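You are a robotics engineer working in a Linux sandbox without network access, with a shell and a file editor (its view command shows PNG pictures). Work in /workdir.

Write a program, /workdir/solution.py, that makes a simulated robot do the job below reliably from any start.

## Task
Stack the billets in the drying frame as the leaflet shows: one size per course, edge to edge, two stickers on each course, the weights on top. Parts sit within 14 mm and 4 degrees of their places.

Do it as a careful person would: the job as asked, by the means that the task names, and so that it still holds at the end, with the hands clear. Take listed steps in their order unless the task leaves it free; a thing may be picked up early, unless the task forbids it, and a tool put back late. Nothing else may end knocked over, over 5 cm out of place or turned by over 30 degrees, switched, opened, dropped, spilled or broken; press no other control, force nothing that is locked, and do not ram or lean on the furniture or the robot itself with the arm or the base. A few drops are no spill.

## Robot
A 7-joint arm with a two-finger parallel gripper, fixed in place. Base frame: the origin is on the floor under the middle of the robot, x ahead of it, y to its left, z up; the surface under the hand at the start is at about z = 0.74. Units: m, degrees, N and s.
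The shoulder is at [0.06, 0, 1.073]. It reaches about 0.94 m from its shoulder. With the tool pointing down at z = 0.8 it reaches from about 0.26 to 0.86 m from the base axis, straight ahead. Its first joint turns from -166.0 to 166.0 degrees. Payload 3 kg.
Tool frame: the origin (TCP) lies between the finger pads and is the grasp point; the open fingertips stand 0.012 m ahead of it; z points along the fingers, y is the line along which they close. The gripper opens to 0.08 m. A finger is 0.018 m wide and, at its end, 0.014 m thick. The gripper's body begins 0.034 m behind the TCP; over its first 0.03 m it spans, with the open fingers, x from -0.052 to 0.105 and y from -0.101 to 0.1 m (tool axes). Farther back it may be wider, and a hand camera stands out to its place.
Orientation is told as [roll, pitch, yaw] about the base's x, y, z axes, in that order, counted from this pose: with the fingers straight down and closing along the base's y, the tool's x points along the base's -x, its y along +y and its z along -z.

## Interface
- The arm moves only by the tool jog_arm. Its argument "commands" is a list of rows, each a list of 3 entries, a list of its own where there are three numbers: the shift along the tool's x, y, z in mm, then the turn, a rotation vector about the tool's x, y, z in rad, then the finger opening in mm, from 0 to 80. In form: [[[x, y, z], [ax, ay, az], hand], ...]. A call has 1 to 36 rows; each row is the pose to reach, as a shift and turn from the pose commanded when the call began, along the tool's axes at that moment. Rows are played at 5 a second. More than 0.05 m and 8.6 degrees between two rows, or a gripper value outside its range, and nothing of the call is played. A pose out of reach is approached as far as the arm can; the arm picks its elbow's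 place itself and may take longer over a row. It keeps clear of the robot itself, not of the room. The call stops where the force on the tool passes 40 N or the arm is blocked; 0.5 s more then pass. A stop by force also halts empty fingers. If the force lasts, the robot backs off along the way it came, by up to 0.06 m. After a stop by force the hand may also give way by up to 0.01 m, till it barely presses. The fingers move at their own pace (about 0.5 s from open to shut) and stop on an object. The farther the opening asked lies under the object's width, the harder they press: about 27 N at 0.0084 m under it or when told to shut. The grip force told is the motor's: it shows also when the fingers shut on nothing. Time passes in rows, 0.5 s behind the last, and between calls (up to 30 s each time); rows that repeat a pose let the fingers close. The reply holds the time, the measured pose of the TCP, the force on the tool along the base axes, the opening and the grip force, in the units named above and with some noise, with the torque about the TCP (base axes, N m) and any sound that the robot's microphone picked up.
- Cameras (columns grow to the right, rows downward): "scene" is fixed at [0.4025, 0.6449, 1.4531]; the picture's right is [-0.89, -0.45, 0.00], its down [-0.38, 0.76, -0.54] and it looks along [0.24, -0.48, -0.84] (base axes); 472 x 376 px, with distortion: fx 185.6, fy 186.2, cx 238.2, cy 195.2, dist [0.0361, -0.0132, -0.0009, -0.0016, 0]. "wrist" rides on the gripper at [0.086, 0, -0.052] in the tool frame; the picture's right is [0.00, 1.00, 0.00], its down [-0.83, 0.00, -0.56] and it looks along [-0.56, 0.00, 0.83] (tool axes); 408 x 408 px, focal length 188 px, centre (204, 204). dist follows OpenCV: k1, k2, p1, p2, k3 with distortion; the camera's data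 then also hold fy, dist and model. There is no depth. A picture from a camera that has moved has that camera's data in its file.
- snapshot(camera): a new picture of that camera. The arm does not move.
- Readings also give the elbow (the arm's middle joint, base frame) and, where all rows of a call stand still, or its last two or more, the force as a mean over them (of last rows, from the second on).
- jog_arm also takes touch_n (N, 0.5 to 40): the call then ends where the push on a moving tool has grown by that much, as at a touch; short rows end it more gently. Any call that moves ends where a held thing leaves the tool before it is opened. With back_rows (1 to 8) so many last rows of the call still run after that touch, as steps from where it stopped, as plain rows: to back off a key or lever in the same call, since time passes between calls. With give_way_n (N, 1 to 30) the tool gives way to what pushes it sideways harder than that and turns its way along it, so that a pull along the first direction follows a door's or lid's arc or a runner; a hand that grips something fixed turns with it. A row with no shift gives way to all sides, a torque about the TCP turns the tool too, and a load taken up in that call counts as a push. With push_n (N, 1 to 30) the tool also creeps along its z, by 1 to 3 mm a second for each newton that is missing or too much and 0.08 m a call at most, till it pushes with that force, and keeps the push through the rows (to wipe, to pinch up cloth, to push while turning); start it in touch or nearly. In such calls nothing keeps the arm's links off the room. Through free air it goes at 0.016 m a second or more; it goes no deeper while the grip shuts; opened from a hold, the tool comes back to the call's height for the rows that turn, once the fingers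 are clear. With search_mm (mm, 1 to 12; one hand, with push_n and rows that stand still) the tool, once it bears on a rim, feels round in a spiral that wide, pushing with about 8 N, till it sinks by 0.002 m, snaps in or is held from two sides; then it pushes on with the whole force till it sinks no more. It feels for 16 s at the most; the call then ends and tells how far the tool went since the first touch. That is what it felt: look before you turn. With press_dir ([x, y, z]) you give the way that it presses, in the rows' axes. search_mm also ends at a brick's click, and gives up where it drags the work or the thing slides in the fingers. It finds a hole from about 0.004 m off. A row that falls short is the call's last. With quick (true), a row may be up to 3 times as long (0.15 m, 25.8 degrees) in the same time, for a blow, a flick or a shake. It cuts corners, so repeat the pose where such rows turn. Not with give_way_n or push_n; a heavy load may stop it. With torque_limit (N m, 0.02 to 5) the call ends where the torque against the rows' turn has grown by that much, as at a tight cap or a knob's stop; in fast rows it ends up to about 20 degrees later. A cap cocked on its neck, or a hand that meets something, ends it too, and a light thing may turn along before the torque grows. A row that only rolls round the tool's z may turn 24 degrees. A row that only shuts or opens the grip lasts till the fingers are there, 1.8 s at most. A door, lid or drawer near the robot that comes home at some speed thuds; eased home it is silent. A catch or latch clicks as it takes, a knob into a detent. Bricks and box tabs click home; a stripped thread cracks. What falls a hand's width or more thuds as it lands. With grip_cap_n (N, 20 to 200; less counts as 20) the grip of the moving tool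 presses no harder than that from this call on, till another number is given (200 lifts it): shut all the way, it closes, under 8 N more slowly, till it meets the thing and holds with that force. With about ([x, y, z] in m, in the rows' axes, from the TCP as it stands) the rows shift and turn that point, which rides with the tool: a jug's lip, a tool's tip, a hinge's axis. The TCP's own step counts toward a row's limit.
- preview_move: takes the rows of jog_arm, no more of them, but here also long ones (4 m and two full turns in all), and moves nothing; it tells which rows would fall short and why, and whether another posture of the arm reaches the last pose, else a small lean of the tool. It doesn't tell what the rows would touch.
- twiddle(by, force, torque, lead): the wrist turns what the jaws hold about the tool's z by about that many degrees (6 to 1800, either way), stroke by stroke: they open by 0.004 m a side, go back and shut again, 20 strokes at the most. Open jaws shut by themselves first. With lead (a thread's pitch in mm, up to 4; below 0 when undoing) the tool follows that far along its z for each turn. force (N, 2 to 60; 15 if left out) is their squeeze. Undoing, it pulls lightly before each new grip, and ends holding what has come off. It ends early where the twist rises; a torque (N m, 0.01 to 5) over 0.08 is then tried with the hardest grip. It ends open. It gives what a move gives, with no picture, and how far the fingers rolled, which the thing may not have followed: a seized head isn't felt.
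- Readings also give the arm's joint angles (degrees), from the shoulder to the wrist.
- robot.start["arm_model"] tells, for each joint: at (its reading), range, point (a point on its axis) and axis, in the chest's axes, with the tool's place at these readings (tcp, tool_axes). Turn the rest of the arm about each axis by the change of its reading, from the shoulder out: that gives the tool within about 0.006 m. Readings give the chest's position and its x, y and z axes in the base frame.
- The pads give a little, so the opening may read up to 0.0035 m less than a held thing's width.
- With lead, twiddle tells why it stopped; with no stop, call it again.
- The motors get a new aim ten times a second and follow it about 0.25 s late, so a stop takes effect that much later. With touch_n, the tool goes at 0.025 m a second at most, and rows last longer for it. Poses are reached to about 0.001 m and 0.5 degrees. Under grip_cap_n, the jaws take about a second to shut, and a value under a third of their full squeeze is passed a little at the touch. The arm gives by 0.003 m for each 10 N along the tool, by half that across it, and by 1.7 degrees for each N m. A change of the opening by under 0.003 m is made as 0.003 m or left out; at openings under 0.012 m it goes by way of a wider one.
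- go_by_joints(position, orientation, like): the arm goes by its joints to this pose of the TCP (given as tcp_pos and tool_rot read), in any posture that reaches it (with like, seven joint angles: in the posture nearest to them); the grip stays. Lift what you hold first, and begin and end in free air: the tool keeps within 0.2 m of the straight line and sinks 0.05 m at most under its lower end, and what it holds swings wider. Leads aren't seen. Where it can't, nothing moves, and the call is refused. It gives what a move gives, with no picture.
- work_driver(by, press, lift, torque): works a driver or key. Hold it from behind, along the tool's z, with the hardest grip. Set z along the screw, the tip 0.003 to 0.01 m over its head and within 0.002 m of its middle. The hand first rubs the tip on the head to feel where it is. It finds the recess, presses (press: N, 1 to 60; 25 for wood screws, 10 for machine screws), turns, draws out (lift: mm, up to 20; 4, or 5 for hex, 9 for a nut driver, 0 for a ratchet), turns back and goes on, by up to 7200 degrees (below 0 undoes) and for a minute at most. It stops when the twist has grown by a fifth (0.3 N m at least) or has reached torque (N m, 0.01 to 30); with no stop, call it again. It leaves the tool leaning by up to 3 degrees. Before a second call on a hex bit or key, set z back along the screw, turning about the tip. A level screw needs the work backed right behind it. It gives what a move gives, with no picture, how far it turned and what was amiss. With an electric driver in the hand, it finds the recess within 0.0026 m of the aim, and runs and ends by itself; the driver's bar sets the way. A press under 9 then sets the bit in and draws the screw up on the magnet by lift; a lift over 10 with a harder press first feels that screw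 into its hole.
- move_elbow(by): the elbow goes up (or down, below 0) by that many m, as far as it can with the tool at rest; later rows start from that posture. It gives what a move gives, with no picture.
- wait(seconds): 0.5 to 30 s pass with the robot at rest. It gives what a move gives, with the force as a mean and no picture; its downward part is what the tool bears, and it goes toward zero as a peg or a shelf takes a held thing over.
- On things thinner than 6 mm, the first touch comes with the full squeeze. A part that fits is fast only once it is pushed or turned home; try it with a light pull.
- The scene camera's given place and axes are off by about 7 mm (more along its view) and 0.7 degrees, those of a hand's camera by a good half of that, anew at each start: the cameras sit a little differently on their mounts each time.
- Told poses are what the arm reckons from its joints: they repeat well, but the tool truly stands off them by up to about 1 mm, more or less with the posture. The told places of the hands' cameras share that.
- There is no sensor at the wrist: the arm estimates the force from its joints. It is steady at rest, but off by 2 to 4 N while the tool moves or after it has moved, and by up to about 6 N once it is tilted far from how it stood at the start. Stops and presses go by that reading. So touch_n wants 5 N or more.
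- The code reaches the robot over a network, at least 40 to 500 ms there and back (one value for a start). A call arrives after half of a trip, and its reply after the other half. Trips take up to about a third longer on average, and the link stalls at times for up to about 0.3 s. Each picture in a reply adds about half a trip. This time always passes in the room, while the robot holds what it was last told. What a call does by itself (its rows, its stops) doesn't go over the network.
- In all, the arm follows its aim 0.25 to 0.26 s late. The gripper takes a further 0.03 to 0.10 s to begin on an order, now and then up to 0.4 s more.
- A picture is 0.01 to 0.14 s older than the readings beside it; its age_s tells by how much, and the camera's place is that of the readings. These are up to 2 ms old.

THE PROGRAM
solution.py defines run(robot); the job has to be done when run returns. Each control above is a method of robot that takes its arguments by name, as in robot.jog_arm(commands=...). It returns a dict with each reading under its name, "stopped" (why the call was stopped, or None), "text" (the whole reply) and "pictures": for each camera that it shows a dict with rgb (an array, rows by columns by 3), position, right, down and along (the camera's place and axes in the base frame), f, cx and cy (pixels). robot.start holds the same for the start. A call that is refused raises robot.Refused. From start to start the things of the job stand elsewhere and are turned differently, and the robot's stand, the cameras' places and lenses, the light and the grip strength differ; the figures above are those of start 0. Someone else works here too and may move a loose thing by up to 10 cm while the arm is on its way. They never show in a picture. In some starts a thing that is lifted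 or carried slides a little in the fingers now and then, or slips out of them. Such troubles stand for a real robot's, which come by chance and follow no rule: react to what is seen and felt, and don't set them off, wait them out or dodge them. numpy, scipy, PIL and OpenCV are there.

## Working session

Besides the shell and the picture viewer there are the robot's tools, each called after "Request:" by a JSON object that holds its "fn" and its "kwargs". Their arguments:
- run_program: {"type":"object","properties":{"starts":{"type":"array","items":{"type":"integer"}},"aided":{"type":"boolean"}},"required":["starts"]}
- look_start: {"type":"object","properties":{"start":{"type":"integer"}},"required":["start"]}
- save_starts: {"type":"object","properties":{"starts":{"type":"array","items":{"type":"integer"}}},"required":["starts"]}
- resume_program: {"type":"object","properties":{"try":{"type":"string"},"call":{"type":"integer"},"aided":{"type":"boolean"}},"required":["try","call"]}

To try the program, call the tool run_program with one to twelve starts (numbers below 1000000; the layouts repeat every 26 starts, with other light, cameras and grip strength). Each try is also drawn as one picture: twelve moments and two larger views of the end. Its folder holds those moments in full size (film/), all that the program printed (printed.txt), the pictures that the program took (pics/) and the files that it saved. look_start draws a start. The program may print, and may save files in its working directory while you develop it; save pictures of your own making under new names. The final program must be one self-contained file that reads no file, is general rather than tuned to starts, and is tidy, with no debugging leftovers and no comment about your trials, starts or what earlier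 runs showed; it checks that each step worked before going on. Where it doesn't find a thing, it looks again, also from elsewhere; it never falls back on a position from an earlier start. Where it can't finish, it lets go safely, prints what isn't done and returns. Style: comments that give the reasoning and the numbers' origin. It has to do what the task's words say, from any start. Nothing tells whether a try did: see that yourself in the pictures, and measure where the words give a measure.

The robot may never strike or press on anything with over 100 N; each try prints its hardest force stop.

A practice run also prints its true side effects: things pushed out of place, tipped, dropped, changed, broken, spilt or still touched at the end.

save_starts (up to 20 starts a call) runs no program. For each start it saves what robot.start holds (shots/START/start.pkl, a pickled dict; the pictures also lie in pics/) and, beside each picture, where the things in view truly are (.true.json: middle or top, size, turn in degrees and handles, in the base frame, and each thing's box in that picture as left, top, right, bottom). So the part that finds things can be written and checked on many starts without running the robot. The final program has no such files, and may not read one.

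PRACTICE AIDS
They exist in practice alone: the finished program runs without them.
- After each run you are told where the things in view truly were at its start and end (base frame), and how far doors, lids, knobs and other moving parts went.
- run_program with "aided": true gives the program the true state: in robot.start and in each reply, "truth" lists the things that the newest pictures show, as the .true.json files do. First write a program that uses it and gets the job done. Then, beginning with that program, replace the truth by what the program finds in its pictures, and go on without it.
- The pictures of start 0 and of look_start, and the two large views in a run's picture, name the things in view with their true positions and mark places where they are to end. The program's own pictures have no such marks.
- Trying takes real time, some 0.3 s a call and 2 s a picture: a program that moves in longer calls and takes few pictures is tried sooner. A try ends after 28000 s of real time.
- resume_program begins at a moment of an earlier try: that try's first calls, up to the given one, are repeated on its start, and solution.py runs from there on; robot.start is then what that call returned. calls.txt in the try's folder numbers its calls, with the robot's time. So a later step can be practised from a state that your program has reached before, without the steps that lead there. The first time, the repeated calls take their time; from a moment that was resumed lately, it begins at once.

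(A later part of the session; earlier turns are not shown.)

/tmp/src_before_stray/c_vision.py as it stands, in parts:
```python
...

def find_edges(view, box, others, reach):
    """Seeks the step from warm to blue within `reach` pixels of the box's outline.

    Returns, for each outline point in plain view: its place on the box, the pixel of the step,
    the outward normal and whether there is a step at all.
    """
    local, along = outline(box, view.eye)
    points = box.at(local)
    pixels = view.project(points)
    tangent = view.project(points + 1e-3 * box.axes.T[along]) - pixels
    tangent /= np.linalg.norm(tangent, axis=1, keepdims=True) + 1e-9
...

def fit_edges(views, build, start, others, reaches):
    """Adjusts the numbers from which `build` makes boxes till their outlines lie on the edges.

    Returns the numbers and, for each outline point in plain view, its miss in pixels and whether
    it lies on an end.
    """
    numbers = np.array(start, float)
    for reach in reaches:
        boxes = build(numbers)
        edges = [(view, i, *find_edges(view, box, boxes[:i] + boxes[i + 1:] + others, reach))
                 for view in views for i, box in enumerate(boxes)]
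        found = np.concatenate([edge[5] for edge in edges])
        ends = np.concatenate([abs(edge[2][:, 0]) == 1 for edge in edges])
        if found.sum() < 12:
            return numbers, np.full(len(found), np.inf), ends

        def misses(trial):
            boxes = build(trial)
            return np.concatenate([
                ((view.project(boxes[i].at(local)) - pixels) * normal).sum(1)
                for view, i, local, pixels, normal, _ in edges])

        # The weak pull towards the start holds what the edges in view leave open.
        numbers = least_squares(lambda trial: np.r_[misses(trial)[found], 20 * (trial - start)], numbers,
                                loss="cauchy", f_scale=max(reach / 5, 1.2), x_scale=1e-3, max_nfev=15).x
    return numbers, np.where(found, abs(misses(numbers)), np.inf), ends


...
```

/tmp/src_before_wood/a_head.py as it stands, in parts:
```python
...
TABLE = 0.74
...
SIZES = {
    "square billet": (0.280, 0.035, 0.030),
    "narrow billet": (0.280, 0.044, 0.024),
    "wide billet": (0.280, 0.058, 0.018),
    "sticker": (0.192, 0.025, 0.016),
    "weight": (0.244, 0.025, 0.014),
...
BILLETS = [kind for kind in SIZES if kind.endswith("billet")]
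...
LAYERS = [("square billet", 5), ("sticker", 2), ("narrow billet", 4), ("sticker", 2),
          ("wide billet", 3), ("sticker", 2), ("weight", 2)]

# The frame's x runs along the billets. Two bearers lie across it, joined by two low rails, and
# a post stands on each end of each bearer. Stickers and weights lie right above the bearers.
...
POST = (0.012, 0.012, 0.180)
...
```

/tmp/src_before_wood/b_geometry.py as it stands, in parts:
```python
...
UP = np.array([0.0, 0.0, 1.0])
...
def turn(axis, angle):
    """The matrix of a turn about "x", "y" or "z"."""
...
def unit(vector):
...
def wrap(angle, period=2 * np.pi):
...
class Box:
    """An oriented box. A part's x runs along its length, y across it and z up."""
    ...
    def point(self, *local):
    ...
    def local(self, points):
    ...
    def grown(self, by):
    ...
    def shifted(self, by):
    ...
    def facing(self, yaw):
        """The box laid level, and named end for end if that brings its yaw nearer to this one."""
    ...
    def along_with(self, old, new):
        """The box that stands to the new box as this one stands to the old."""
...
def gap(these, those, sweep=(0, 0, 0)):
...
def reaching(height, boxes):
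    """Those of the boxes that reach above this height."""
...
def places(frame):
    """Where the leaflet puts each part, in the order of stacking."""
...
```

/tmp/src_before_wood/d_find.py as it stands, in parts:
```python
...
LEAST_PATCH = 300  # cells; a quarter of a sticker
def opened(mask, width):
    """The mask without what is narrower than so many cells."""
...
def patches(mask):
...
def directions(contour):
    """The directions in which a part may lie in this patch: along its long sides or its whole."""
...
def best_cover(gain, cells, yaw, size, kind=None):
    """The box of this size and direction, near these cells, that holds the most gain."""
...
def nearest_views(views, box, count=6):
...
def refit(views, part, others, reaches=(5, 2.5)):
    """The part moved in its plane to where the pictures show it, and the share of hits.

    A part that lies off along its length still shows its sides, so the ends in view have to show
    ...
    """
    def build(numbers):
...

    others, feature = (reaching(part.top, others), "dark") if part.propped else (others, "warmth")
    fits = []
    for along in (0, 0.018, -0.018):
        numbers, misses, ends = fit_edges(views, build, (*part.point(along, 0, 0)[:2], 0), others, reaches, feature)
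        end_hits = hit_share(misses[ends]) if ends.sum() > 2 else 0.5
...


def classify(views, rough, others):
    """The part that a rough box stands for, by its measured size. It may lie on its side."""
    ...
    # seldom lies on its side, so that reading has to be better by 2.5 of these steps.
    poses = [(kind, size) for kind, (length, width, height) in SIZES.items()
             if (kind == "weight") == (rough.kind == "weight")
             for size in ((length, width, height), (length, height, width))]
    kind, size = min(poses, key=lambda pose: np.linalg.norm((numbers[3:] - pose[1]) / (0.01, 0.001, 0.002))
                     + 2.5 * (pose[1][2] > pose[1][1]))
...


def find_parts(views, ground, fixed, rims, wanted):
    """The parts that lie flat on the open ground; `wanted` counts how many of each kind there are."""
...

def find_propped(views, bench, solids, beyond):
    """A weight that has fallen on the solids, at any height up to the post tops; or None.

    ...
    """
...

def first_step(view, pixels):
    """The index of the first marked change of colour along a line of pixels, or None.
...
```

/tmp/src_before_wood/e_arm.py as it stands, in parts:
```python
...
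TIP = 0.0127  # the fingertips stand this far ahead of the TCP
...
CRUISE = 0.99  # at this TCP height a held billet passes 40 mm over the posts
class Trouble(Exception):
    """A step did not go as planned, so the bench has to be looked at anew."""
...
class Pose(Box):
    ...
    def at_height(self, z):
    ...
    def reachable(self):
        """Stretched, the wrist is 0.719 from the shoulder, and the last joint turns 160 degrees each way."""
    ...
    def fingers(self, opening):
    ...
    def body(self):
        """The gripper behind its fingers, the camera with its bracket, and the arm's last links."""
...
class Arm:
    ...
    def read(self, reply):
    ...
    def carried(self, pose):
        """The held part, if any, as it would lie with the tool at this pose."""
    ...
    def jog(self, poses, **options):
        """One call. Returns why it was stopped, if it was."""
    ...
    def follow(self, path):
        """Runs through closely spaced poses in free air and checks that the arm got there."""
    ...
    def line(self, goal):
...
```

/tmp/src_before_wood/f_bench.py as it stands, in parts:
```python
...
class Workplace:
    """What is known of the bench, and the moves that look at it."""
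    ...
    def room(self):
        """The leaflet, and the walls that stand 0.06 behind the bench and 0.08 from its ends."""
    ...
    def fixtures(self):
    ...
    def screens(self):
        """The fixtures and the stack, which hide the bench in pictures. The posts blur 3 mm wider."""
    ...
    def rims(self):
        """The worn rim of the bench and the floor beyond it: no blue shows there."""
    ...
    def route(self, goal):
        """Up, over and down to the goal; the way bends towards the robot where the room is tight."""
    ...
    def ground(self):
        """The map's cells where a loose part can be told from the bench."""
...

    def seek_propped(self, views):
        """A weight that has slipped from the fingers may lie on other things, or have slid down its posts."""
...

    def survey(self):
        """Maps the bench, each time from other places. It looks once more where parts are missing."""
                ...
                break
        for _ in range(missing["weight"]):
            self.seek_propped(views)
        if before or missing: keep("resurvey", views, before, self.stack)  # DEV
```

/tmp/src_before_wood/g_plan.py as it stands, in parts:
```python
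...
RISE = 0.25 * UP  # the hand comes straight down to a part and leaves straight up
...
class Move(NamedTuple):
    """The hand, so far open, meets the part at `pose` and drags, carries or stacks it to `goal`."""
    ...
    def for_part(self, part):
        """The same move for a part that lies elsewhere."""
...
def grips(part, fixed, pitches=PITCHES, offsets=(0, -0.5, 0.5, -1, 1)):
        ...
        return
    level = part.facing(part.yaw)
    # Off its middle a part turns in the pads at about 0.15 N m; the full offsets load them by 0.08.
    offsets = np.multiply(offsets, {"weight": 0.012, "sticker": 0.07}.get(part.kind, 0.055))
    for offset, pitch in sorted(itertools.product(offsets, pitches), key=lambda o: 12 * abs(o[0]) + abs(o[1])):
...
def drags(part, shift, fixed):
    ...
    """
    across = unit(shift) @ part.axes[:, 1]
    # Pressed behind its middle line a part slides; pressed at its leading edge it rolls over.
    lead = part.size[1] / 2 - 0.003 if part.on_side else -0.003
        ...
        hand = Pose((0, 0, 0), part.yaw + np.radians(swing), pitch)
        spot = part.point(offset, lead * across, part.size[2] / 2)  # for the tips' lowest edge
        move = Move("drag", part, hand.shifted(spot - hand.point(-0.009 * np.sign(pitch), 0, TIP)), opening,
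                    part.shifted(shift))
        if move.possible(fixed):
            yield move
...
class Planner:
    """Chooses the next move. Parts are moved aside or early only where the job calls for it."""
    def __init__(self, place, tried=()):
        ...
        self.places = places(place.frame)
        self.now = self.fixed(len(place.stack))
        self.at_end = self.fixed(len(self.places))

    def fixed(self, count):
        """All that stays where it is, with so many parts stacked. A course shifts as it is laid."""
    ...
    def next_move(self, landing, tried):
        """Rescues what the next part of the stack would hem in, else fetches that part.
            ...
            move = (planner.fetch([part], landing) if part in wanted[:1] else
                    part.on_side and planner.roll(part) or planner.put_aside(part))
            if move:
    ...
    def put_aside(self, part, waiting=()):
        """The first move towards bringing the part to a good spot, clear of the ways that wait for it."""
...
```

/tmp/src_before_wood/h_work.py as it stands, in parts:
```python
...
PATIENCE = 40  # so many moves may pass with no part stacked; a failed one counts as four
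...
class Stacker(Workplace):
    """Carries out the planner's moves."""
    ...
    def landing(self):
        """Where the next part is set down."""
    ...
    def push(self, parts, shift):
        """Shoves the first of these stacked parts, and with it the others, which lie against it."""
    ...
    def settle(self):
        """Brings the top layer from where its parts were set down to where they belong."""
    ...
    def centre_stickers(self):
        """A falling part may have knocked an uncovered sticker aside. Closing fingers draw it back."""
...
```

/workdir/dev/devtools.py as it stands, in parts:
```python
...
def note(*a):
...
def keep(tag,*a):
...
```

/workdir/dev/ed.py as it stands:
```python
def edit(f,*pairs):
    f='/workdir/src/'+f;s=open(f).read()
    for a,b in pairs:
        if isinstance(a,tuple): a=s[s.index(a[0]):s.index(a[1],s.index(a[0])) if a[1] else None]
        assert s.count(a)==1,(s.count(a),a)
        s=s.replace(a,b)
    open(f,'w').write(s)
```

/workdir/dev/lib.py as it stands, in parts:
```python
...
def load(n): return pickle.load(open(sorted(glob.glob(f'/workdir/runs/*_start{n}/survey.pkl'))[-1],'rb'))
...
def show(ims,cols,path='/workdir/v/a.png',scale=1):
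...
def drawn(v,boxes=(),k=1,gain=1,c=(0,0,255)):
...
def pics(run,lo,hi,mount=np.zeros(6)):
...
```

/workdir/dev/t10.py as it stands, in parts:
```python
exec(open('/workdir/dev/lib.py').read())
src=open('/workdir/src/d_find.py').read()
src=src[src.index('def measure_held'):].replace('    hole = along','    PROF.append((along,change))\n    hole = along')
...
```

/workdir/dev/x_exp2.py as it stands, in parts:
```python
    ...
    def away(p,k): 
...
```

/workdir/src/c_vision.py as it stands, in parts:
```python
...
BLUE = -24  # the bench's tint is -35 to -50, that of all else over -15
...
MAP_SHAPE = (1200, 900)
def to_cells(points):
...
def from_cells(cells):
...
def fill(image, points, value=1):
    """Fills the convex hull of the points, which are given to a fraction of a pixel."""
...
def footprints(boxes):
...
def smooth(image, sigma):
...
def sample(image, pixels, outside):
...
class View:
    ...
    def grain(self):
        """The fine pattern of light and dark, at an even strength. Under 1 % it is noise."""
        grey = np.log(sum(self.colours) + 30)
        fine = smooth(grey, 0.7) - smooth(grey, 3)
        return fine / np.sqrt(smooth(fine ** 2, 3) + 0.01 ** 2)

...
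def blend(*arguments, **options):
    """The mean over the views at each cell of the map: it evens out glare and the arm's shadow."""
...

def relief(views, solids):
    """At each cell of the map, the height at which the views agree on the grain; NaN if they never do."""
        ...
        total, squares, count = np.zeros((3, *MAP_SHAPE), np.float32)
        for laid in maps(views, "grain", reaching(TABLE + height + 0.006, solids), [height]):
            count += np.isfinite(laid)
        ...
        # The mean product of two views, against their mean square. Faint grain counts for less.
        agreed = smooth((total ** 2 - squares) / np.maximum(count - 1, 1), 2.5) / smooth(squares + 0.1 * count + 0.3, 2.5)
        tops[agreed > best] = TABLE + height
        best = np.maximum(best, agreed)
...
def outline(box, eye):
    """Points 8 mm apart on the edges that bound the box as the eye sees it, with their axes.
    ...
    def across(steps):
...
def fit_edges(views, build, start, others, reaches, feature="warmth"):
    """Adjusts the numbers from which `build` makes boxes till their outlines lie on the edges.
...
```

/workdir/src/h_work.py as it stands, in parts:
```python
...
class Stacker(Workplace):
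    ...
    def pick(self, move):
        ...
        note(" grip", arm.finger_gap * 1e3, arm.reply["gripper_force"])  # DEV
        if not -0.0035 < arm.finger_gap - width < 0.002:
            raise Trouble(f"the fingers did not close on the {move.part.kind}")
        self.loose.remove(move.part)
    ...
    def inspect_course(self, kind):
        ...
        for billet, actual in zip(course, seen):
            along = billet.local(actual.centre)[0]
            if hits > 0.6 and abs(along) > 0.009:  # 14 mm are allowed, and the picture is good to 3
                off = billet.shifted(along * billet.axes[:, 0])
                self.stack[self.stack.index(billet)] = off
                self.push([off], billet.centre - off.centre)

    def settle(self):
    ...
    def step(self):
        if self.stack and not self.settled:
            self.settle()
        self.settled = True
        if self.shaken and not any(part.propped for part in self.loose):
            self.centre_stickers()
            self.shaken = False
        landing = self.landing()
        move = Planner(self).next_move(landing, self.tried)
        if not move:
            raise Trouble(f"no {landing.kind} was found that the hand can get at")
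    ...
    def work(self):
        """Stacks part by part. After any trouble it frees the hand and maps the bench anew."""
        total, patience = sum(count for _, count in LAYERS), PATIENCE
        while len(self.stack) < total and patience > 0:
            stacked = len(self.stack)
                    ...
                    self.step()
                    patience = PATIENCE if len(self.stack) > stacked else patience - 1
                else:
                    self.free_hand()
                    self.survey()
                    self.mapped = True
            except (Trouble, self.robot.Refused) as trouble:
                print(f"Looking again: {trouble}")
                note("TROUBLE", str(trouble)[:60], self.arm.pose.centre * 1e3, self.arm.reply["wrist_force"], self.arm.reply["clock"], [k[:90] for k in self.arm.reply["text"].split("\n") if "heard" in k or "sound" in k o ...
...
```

View /workdir/v/a.png

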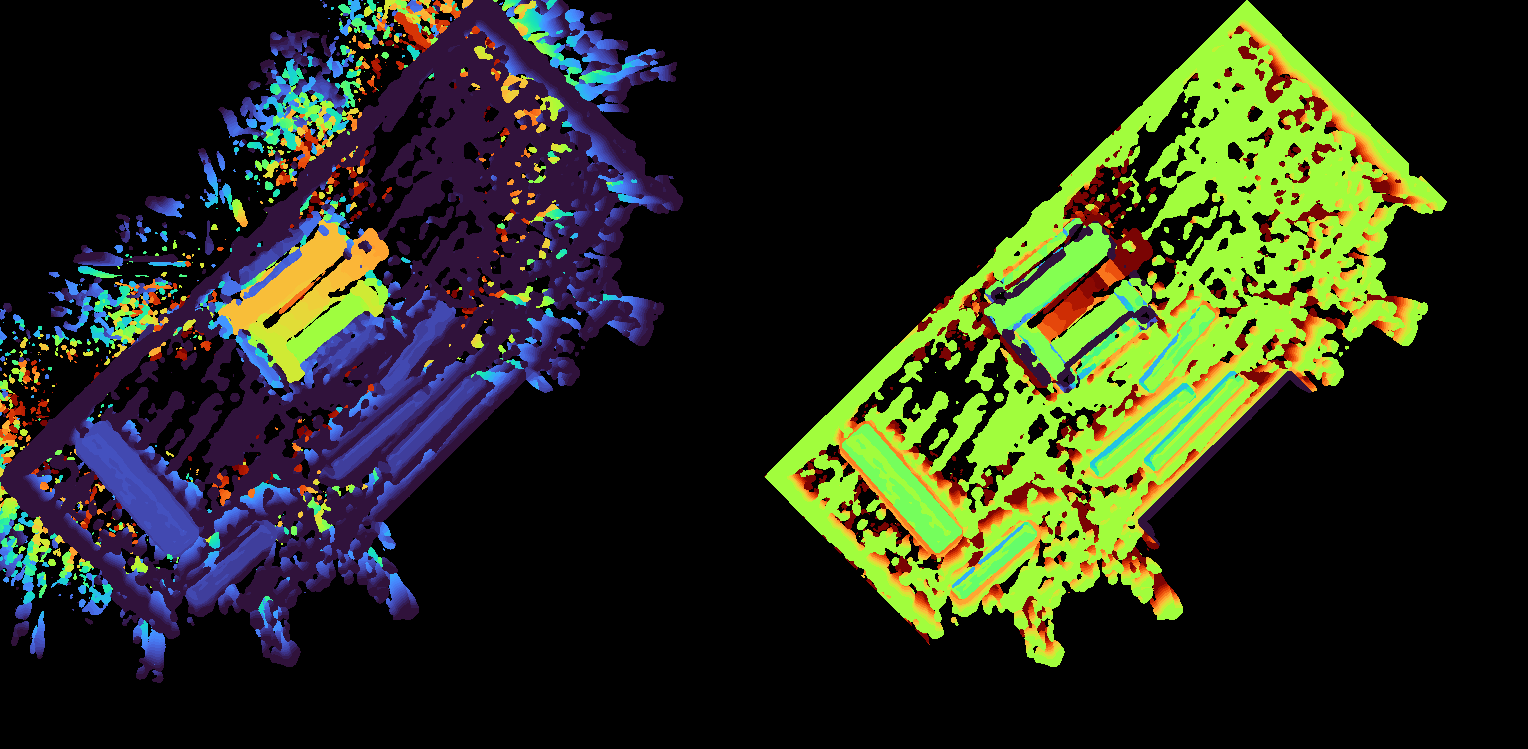

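```bash
cd /workdir && cat > /tmp/e1.py <<'E'
exec(open('/workdir/dev/ed.py').read())
edit('c_vision.py',
('''        """The fine pattern of light and dark, at an even strength. Under 1 % it is noise."""''',
 '''        """The fine pattern of light and dark on all but the blue, at an even strength. Under 1 % it is noise."""'''),
('''        return fine / np.sqrt(smooth(fine ** 2, 3) + 0.01 ** 2)''',
 '''        return fine / np.sqrt(smooth(fine ** 2, 3) + 0.01 ** 2) * (self.tint > BLUE)'''))
edit('d_find.py',
('''    others, feature = (reaching(part.top, others), "dark") if part.propped else (others, "warmth")
''','''    others = reaching(part.top, others) if part.propped else others
'''),
('''        numbers, misses, ends = fit_edges(views, build, (*part.point(along, 0, 0)[:2], 0), others, reaches, feature)''',
 '''        numbers, misses, ends = fit_edges(views, build, (*part.point(along, 0, 0)[:2], 0), others, reaches)'''),
('''    poses = [(kind, size) for kind, (length, width, height) in SIZES.items()
             if (kind == "weight") == (rough.kind == "weight")
             for size in ((length, width, height), (length, height, width))]
''','''    poses = lying_sizes(kind for kind in SIZES if (kind == "weight") == (rough.kind == "weight"))
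'''),
('''def classify(views, rough, others):''','''def lying_sizes(kinds):
    """Each kind with its size, as it lies flat and as it lies on its side."""
    return [(kind, np.array(SIZES[kind])[order]) for kind in kinds for order in ([0, 1, 2], [0, 2, 1])]


def classify(views, rough, others):'''),
(('def find_propped(','def first_step('),'''def propose_fallen_weights(views, bench, solids, beyond):
    """Rough boxes for a weight that lies on the solids, at any height up to the post tops.

    The other weight and what lies beyond the bench are as dark, so they are left out.
    """
    size, covers = SIZES["weight"], []
    known = [solid.grown(0.002) for solid in solids if solid.kind == "weight"]
    for height in np.arange(0.02, POST[2] + 0.015, 0.012):
        steel = blend(views, "steel", reaching(TABLE + height, solids) + known + beyond, [height])
        for contour in patches(opened((steel > 0.5) & footprints([bench]), 4)):
            score, box = max((best_cover(steel - 0.3, contour[:, 0], yaw, size) for yaw in directions(contour)),
                             key=lambda cover: cover[0])
            covers.append((score, box.shifted((height - size[2]) * UP)))
    return [Box(box.centre, box.axes @ turn("y", slope), size, "weight")
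            for _, box in sorted(covers, key=lambda cover: -cover[0])[:4] for slope in (0, 0.2, -0.2)]


def propose_fallen_wood(views, bench, solids, kinds):
    """Rough boxes for wood that lies on the solids. It has their colour, so only its height gives it away."""
    tops, known = relief(views, solids), np.full(MAP_SHAPE, TABLE, np.float32)
    for top, corners in sorted(((solid.corners()[:, 2].max(), solid.corners()) for solid in solids),
                               key=lambda solid: solid[0]):
        fill(known, to_cells(corners), top)
    # The thinnest wood is 16 mm thick, and the relief spreads each top by some 4 mm.
    raised = opened((tops > cv2.dilate(known, np.ones((5, 5))) + 0.008) & footprints([bench]), 5) > 0
    gain = np.where(raised, 1, -0.2).astype(np.float32)
    boxes = []
    for contour, (kind, size) in itertools.product(patches(raised.astype(np.uint8)), lying_sizes(kinds)):
        score, box = max((best_cover(gain, contour[:, 0], yaw, size) for yaw in directions(contour)),
                         key=lambda cover: cover[0])
        if score > LEAST_PATCH:
            rows, columns = np.nonzero(raised & footprints([box]))
            x, y, z = box.local(np.c_[from_cells(np.c_[columns, rows]), tops[rows, columns]]).T
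            top, slope, roll = least_squares(lambda n: n[0] - n[1] * x + n[2] * y - z, (np.median(z), 0, 0),
                                             loss="cauchy", f_scale=0.003).x
            axes = box.axes @ turn("y", np.arctan(slope)) @ turn("x", np.arctan(roll))
            boxes.append(Box(box.point(0, 0, top) - axes[:, 2] * size[2] / 2, axes, size, kind))
    return boxes


def fit_fallen(views, rough, solids):
    """Of the rough boxes, each free to shift and tilt, the one that comes to fit the edges best; or None."""
    fits = []
    for box in rough:
        def build(numbers):
            return [Box(numbers[:3], turn("z", numbers[3]) @ box.axes @ turn("y", numbers[4]), box.size, box.kind)]

        near = nearest_views(views, box)
        numbers, *_ = fit_edges(near, build, (*box.centre, 0, 0), reaching(box.top + 0.01, solids), (12, 8, 5, 3))
        fits.append(refit(near, *build(numbers), solids, (3, 2.5)))
        note(" fit", box.kind[:3], box.size[1] * 1e3, box.centre * 1e3, fits[-1][0].centre * 1e3, np.degrees(numbers[3:]), fits[-1][1])  # DEV
    part, hits = max(fits, key=lambda fit: fit[1], default=(None, 0))
    return part if hits > 0.6 else None


'''))
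E
grep -n 'feature' src/*.py | head -30
```

```text
src/c_vision.py:119:def maps(views, feature, boxes=(), heights=(0.004, 0.011)):
src/c_vision.py:120:    """A feature as each view sees it at these heights over the bench, but for what the boxes hide."""
src/c_vision.py:122:        image = np.where(view.hidden(boxes), np.nan, getattr(view, feature)).astype(np.float32)
src/c_vision.py:179:def find_edges(view, box, others, reach, feature="warmth"):
src/c_vision.py:180:    """Seeks the step down in a feature within `reach` pixels of the box's outline.
src/c_vision.py:198:    profile = np.mean([sample(getattr(view, feature), across(steps) + k * tangent[:, None], np.nan)
src/c_vision.py:213:def fit_edges(views, build, start, others, reaches, feature="warmth"):
src/c_vision.py:222:        edges = [(view, i, *find_edges(view, box, boxes[:i] + boxes[i + 1:] + others, reach, feature))
src/d_find.py:188:    others, feature = (reaching(part.top, others), "dark") if part.propped else (others, "warmth")
src/d_find.py:191:        numbers, misses, ends = fit_edges(views, build, (*part.point(along, 0, 0)[:2], 0), others, reaches, feature)
```

```bash
cd /workdir && cat >> /tmp/e1.py <<'E'
E
cat > /tmp/e2.py <<'E'
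exec(open('/workdir/dev/ed.py').read())
edit('c_vision.py',
('''def find_edges(view, box, others, reach, feature="warmth"):
    """Seeks the step down in a feature within `reach` pixels of the box's outline.
''','''def find_edges(view, box, others, reach):
    """Seeks the step from the box to what lies behind it, within `reach` pixels of its outline.
'''),
('''    profile = np.mean([sample(getattr(view, feature), across(steps) + k * tangent[:, None], np.nan)
                       for k in (-1.5, 0, 1.5)], axis=0)
''','''    image = view.dark if box.kind == "weight" and box.propped else view.warmth
    profile = np.mean([sample(image, across(steps) + k * tangent[:, None], np.nan) for k in (-1.5, 0, 1.5)], axis=0)
'''),
('def fit_edges(views, build, start, others, reaches, feature="warmth"):','def fit_edges(views, build, start, others, reaches):'),
('boxes[i + 1:] + others, reach, feature))','boxes[i + 1:] + others, reach))'))
E
python /tmp/e2.py; cat > dev/t47.py <<'E'
exec(open('/workdir/dev/lib.py').read())
exec(open('/workdir/dev/devtools.py').read().split('_LOG')[0])
def note(*a): print(*map(_f,a))
*B,mount=pickle.load(open('/tmp/w117.pkl','rb'));w=Workplace.__new__(Workplace);w.bench,w.frame,w.leaflet=[Box(*b) for b in B]
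V=pics('042_start117',595,656,mount)
w.stack=places(w.frame)[:14];w.stack[-1]=w.stack[-1].shifted(-.01*w.frame.axes[:,1])
w.loose=find_parts(V,w.ground(),w.screens(),w.rims(),Counter(p.kind for p in places(w.frame)[14:]));print([p.kind for p in w.loose])
t0=time.time();solids=w.screens()+w.loose
R=propose_fallen_wood(V,w.bench,solids,['wide billet']);p=fit_fallen(V,R,solids);print(time.time()-t0)
for b in R+[p]: note(w.frame.local(b.centre)*1e3,b.size*1e3,Rotation.from_matrix(w.frame.axes.T@b.axes).as_euler('ZYX',True))
pickle.dump([(b.centre,b.axes,b.size,b.kind) for b in [p]+w.loose],open('/tmp/p117.pkl','wb'))
show([drawn(v,[p],1.2,c=(0,255,0)) for v in nearest_views(V,p)],3)
E
python dev/t47.py
```

```text
Traceback (most recent call last):
  File "/workdir/dev/t47.py", line 7, in <module>
    w.loose=find_parts(V,w.ground(),w.screens(),w.rims(),Counter(p.kind for p in places(w.frame)[14:]));print([p.kind for p in w.loose])
            ~~~~~~~~~~^^^^^^^^^^^^^^^^^^^^^^^^^^^^^^^^^^^^^^^^^^^^^^^^^^^^^^^^^^^^^^^^^^^^^^^^^^^^^^^^^
  File "/workdir/src/d_find.py", line 229, in find_parts
    fits.append(refit(near, classify(near, box, others), others + rims, (3, 2.5)))
                ~~~~~^^^^^^^^^^^^^^^^^^^^^^^^^^^^^^^^^^^^^^^^^^^^^^^^^^^^^^^^^^^^
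  File "/workdir/src/d_find.py", line 191, in refit
    numbers, misses, ends = fit_edges(views, build, (*part.point(along, 0, 0)[:2], 0), others, reaches, feature)
                            ~~~~~~~~~^^^^^^^^^^^^^^^^^^^^^^^^^^^^^^^^^^^^^^^^^^^^^^^^^^^^^^^^^^^^^^^^^^^^^^^^^^^
TypeError: fit_edges() takes 5 positional arguments but 6 were given
```

View /workdir/v/a.png

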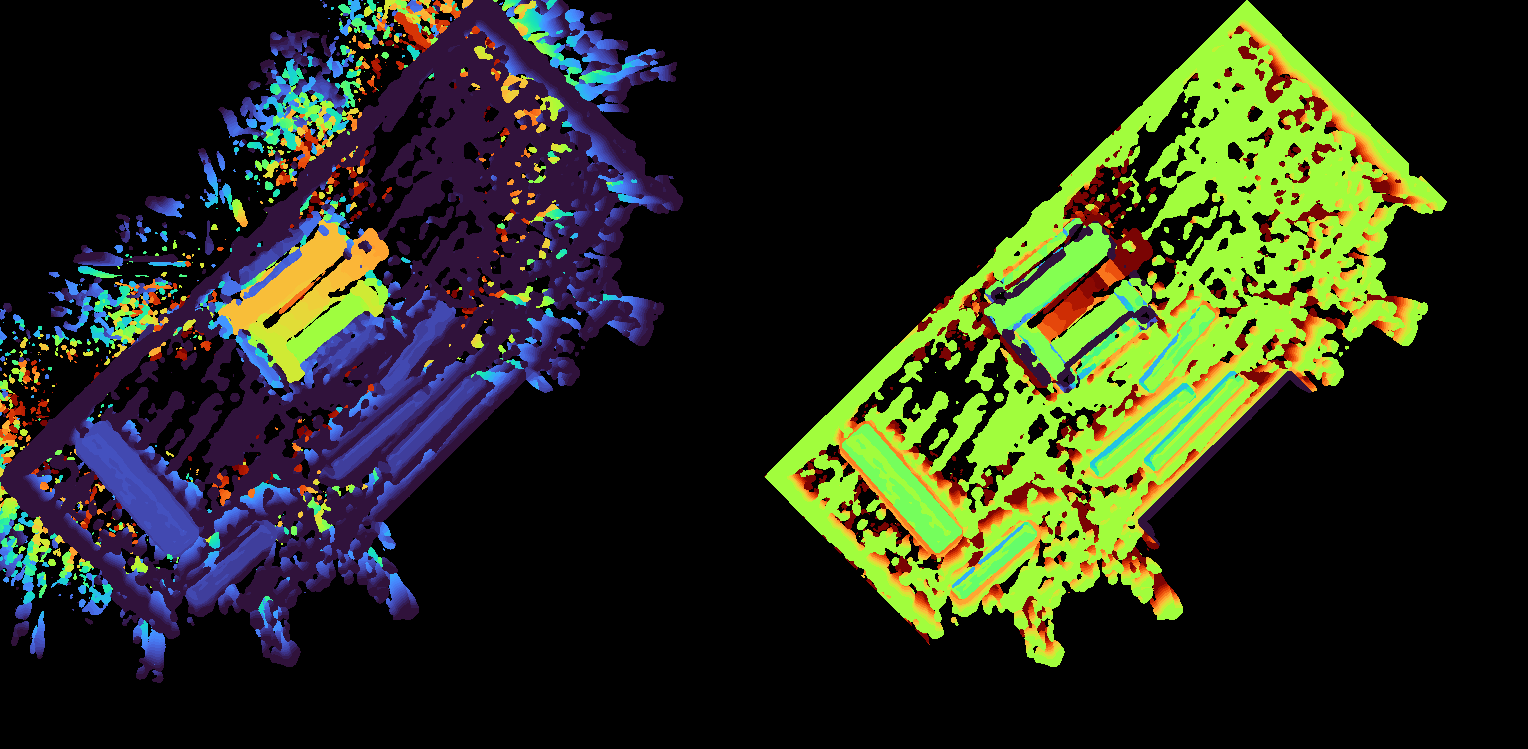

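```bash
cd /workdir && python /tmp/e1.py && python dev/t47.py
```

```text
['sticker', 'sticker', 'wide billet', 'weight', 'weight']
 fit wid 58.0 (257.0 699.6 805.6) (345.7 700.6 744.7) (-1.7 1.1) 0.00
 fit wid 18.0 (268.2 697.8 769.8) (270.3 749.7 739.5) (3.8 -2.1) 0
 fit wid 58.0 (245.9 755.1 771.9) (251.2 794.8 738.9) (-37.8 21.0) 0
 fit wid 18.0 (246.4 730.2 761.2) (237.1 784.7 733.8) (-46.4 28.9) 0
 fit wid 58.0 (134.8 821.2 785.0) (169.9 844.3 760.1) (6.6 -7.6) 0.48
 fit wid 18.0 (135.8 819.9 757.6) (166.6 840.4 739.0) (9.7 -9.7) 0
 fit wid 58.0 (52.9 905.4 759.9) (12.9 933.8 729.0) (3.6 -0.31) 0
 fit wid 18.0 (63.8 896.8 745.9) (62.4 948.2 739.8) (1.9 -0.99) 0
 fit wid 58.0 (610.0 512.0 738.2) (624.7 533.0 738.5) (-5.2 2.4) 0
 fit wid 18.0 (551.2 451.7 742.3) (558.4 438.2 754.5) (-5.4 -4.9) 0
 fit wid 58.0 (488.6 496.5 899.7) (497.4 491.7 895.4) (9.9 2.1) 0
 fit wid 18.0 (591.2 491.7 735.9) (601.3 493.4 760.7) (23.3 -15.4) 0
 fit wid 58.0 (561.3 460.4 839.6) (556.5 469.5 814.8) (-11.1 4.0) 0
 fit wid 18.0 (285.9 235.2 845.4) (278.3 230.7 845.6) (0.26 0.54) 0
 fit wid 58.0 (405.5 271.8 860.5) (397.5 272.6 860.2) (1.7 0.26) 0.89
 fit wid 18.0 (406.2 269.5 840.6) (404.3 269.3 841.4) (1.5 -8.9) 0
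 fit wid 58.0 (786.5 -148.5 845.8) (836.7 -199.5 739.0) (-3.8 -1.8) 0
 fit wid 18.0 (816.1 -120.6 749.6) (816.1 -120.6 749.6) (0.00 0.00) 0
45.54242825508118
(-326.6 237.7 65.6) (280.0 58.0 18.0) (172.9 6.2 44.6)
(-316.7 243.3 29.8) (280.0 18.0 58.0) (172.9 4.3 37.2)
(-370.0 273.9 31.9) (280.0 58.0 18.0) (-151.9 -23.5 40.2)
(-354.0 254.9 21.2) (280.0 18.0 58.0) (-151.9 -25.0 38.7)
(-498.0 255.8 45.0) (280.0 58.0 18.0) (175.6 6.4 44.5)
(-496.5 255.4 17.6) (280.0 18.0 58.0) (175.6 6.0 40.0)
(-614.6 270.1 19.9) (280.0 58.0 18.0) (83.8 3.2 -38.7)
(-600.7 270.2 5.9) (280.0 18.0 58.0) (83.8 2.1 -42.1)
(66.0 312.9 -1.8) (280.0 58.0 18.0) (178.4 -4.0 41.2)
(58.1 229.0 2.3) (280.0 18.0 58.0) (178.4 -0.14 49.4)
(-18.8 224.8 159.7) (280.0 58.0 18.0) (-9.1 4.4 -31.6)
(64.1 285.3 -4.1) (280.0 18.0 58.0) (173.2 0.54 41.3)
(60.5 242.2 99.6) (280.0 58.0 18.0) (167.5 32.5 62.9)
(-12.9 -105.9 105.4) (280.0 18.0 58.0) (77.5 4.6 -3.8)
(57.3 -2.5 120.5) (280.0 58.0 18.0) (176.8 5.1 1.1)
(59.3 -3.8 100.6) (280.0 18.0 58.0) (175.0 5.1 -0.10)
(617.7 -90.9 105.8) (280.0 58.0 18.0) (85.5 3.3 16.4)
(623.2 -50.7 9.6) (280.0 18.0 58.0) (85.5 -5.8 44.2)
(50.6 -6.8 120.2) (280.0 58.0 18.0) (178.5 5.4 1.1)
```

```bash
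cd /workdir && cat > /tmp/e3.py <<'E'
exec(open('/workdir/dev/ed.py').read())
edit('c_vision.py',
('def relief(views, solids):','def relief(views, solids, beyond):'),
('reaching(TABLE + height + 0.006, solids), [height]):','reaching(TABLE + height + 0.006, solids) + beyond, [height]):'),
('''        agreed = smooth((total ** 2 - squares) / np.maximum(count - 1, 1), 2.5) / smooth(squares + 0.1 * count + 0.3, 2.5)
''','''        products = (total ** 2 - squares) / np.maximum(count - 1, 1)
        agreed = smooth(products, 2.5) / smooth(squares + 0.1 * count + 0.3, 2.5)
'''))
edit('d_find.py',
('def propose_fallen_wood(views, bench, solids, kinds):','def propose_fallen_wood(views, bench, solids, beyond, kinds):'),
('''    tops, known = relief(views, solids), np.full(MAP_SHAPE, TABLE, np.float32)
    for top, corners in sorted(((solid.corners()[:, 2].max(), solid.corners()) for solid in solids),
                               key=lambda solid: solid[0]):
        fill(known, to_cells(corners), top)
''','''    tops, known = relief(views, solids, beyond), np.full(MAP_SHAPE, TABLE, np.float32)
    for corners in sorted((solid.corners() for solid in solids), key=lambda corners: corners[:, 2].max()):
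        fill(known, to_cells(corners), corners[:, 2].max())
'''),
('''footprints([bench]), 5) > 0
    gain = np.where(raised, 1, -0.2).astype(np.float32)
''','''footprints([bench]), 5)
    gain = np.where(raised, 1, -0.2).astype(np.float32)
'''),
('patches(raised.astype(np.uint8))','patches(raised)'))
edit('f_bench.py',
(('    def seek_propped(','    def survey(self)'),'''    def seek_fallen(self, views, kinds):
        """A part that has slipped from the fingers may lie on other things, or have landed as it should."""
        solids, beyond = self.screens() + self.loose, self.rims() + self.room()
        if kinds == ["weight"]:
            part = fit_fallen(views, propose_fallen_weights(views, self.bench, solids, beyond), solids)
        else:
            part = fit_fallen(views, propose_fallen_wood(views, self.bench, solids, beyond, kinds), solids)
        if not part:
            return
        place = places(self.frame)[len(self.stack)]
        offset = place.local(part.centre)
        # A weight has slid down its posts, or a billet lies in its course, where pushes bring it home.
        threaded = part.kind == "weight" and np.linalg.norm(offset) < 0.005
        in_course = (part.kind in BILLETS and self.stack and self.stack[-1].kind == part.kind and not part.on_side
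                     and abs(offset[0]) < 0.045 and abs(part.corners()[:, 2].max() - place.top) < 0.005
                     and abs(wrap(part.yaw - place.yaw, np.pi)) < np.radians(10))
        note(" fallen", part.kind, part.size[1] * 1e3, self.frame.local(part.centre) * 1e3, Rotation.from_matrix(self.frame.axes.T @ part.axes).as_euler("ZYX", True), threaded, bool(in_course))  # DEV
        if part.kind == place.kind and (threaded or in_course):
            self.stack.append(place if threaded else place.shifted((part.centre - place.centre) * (1, 1, 0)))
        else:
            self.loose.append(part)

'''),
('''        for _ in range(missing["weight"]):
            self.seek_propped(views)
        if before or missing: keep("resurvey", views, before, self.stack)  # DEV
''','''        if missing: keep("missing", views, self.loose, self.stack)  # DEV
        for _ in range(missing.pop("weight", 0)):
            self.seek_fallen(views, ["weight"])
        if missing:
            self.seek_fallen(views, list(missing))
'''))
edit('g_plan.py',
('''        spot = part.point(offset, lead * across, part.size[2] / 2)  # for the tips' lowest edge
        move = Move("drag", part, hand.shifted(spot - hand.point(-0.009 * np.sign(pitch), 0, TIP)), opening,
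                    part.shifted(shift))
''','''        spot = level.point(offset, lead * across, part.size[2] / 2)  # for the tips' lowest edge
        move = Move("drag", level, hand.shifted(spot - hand.point(-0.009 * np.sign(pitch), 0, TIP)), opening,
                    part.shifted(shift)).for_part(part)
'''),
('''    across = unit(shift) @ part.axes[:, 1]
''','''    level = part.facing(part.yaw)
    across = unit(shift) @ level.axes[:, 1]
'''),
('''        self.now = self.fixed(len(place.stack))
''','''        # Beside a part that has fallen on the stack there is no room to spare, so the true places count.
        fallen = any(part.propped for part in place.loose)
        self.now = place.fixtures() + place.stack if fallen else self.fixed(len(place.stack))
'''),
('''                    part.on_side and planner.roll(part) or planner.put_aside(part))''',
 '''                    part.on_side and not part.propped and planner.roll(part) or planner.put_aside(part))'''))
edit('h_work.py',
('''        if not -0.0035 < arm.finger_gap - width < 0.002:
''','''        # The pads give by up to 3.5 mm. A fallen square billet may lie on its side unnoticed, 5 mm narrower.
        if abs(arm.finger_gap - width + 0.00075) > (0.008 if move.part.propped else 0.00275):
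'''),
('''            along = billet.local(actual.centre)[0]
            if hits > 0.6 and abs(along) > 0.009:  # 14 mm are allowed, and the picture is good to 3
                off = billet.shifted(along * billet.axes[:, 0])
                self.stack[self.stack.index(billet)] = off
                self.push([off], billet.centre - off.centre)
''','''            along = self.frame.local((actual if hits > 0.6 else billet).centre)[0]
            if abs(along) > 0.009:  # 14 mm are allowed, and the picture is good to 3
                off = billet.shifted((along - self.frame.local(billet.centre)[0]) * self.frame.axes[:, 0])
                self.stack[self.stack.index(billet)] = off
                self.push([off], -along * self.frame.axes[:, 0])
'''),
('''        if self.stack and not self.settled:
            self.settle()
        self.settled = True
        if self.shaken and not any(part.propped for part in self.loose):
            self.centre_stickers()
            self.shaken = False
''','''        if self.stack and not self.settled:
            self.settle()
        self.settled = True
        if self.shaken and not any(part.propped for part in self.loose):
            if len(self.stack + self.loose) < TOTAL:
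                raise Trouble("a fallen part was not found, and it may lie on the stack")
            self.centre_stickers()
            self.shaken = False
'''),
('''        total, patience = sum(count for _, count in LAYERS), PATIENCE
        while len(self.stack) < total and patience > 0:''','''        patience = PATIENCE
        while len(self.stack) < TOTAL and patience > 0:'''),
('''                    self.mapped = True
            except''','''                    self.mapped = True
                    self.settled &= len(self.stack) == stacked
            except'''))
edit('a_head.py',('''("sticker", 2), ("weight", 2)]
''','''("sticker", 2), ("weight", 2)]
TOTAL = sum(count for _, count in LAYERS)
'''))
E
python /tmp/e3.py && cat > dev/t48.py <<'E'
exec(open('/workdir/dev/lib.py').read())
exec(open('/workdir/dev/devtools.py').read().split('_LOG')[0])
def note(*a): print(*map(_f,a))
*B,mount=pickle.load(open('/tmp/w117.pkl','rb'));w=Stacker.__new__(Stacker);w.bench,w.frame,w.leaflet=[Box(*b) for b in B]
w.stack=places(w.frame)[:14];w.stack[-1]=w.stack[-1].shifted(-.01*w.frame.axes[:,1])
w.loose=[Box(*b) for b in pickle.load(open('/tmp/p117.pkl','rb'))]
for k in range(3):
    t0=time.time();m=Planner(w).next_move(w.landing(),[])
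    note(m.action,m.part.kind,w.frame.local(m.part.centre)*1e3,w.frame.local(m.goal.centre)*1e3,np.degrees([m.pose.heading-w.frame.yaw,m.pose.pitch,m.pose.roll]),m.opening,time.time()-t0)
    w.loose[w.loose.index(m.part)]=m.goal
E
python dev/t48.py
cat > dev/x_drop3.py <<'E'
_D=dict(left=5,rng=None,mode=None)
def _rng(self):
    if _D['rng'] is None: _D['rng']=np.random.default_rng(int(self.frame.centre[0]*1e6))
    return _D['rng']
def _drop(self,rows):
    arm=self.arm;note(' DROP',_D['mode'],arm.held.kind,self.frame.local(arm.pose.centre)*1e3);_D['mode']=None;_D['left']-=1
    arm.opening=arm.finger_gap+.012;arm.jog(rows);arm.opening=0;arm.jog([arm.pose]*4)
_tv=Workplace.travel
def _travel(self,goal):
    arm=self.arm
    if arm.held and arm.held.kind!='weight' and _D['left'] and not self.taken.part.propped and self.taken.action=='stack' and self.mapped:
        rng=_rng(self)
        if rng.random()<.25: _D['mode']=rng.choice(['over','travel','near'],p=[.55,.2,.25])
        if _D['mode'] in('travel','near'):
            path=self.route(goal);k=int(len(path)*(rng.uniform(0,.6) if _D['mode']=='travel' else rng.uniform(.65,.95)))+1;path+=path[-1:]*6
            arm.follow(path[:k]);_drop(self,path[k:k+2])
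    _tv(self,goal)
Workplace.travel=_travel
_cf=Stacker.check_frame
def _check(self,view):
    _cf(self,view);arm=self.arm
    if _D['mode']=='over':
        rng=_rng(self);held,=arm.carried(arm.pose);land=self.landing()
        for _ in range(50):
            b=Box(held.point(rng.uniform(-.055,.055)*(rng.random()<.7),rng.normal(0,.004),0),held.axes@turn('z',rng.normal(0,.03))@turn('y',rng.normal(0,.1)),held.size)
            b.centre[2]=rng.uniform(land.centre[2]+.025,held.centre[2]);p=arm.pose.along_with(held,b)
            if p.reachable() and gap([b]+p.body()+p.fingers(arm.finger_gap+.012),self.fixtures()+self.stack,RISE)>.004:
                arm.line(p.at_height(CRUISE+.01));arm.line(p);break
        _drop(self,[arm.pose]*2)
Stacker.check_frame=_check
E
cat dev/devtools.py dev/x_drop3.py > /tmp/extra.py; python dev/build.py /tmp/extra.py
```

```text
drag wide billet (50.6 -6.8 120.2) (52.1 48.1 120.2) (-90.5 10.8 5.5) 0.08 4.2
carry wide billet (52.1 48.1 120.2) (298.1 -150.8 9.0) (178.5 5.4 1.1) 0.06 2.7
stack wide billet (298.1 -150.8 9.0) (-0.00 8.0 125.0) (174.2 -0.00 0.00) 0.06 0.84
```

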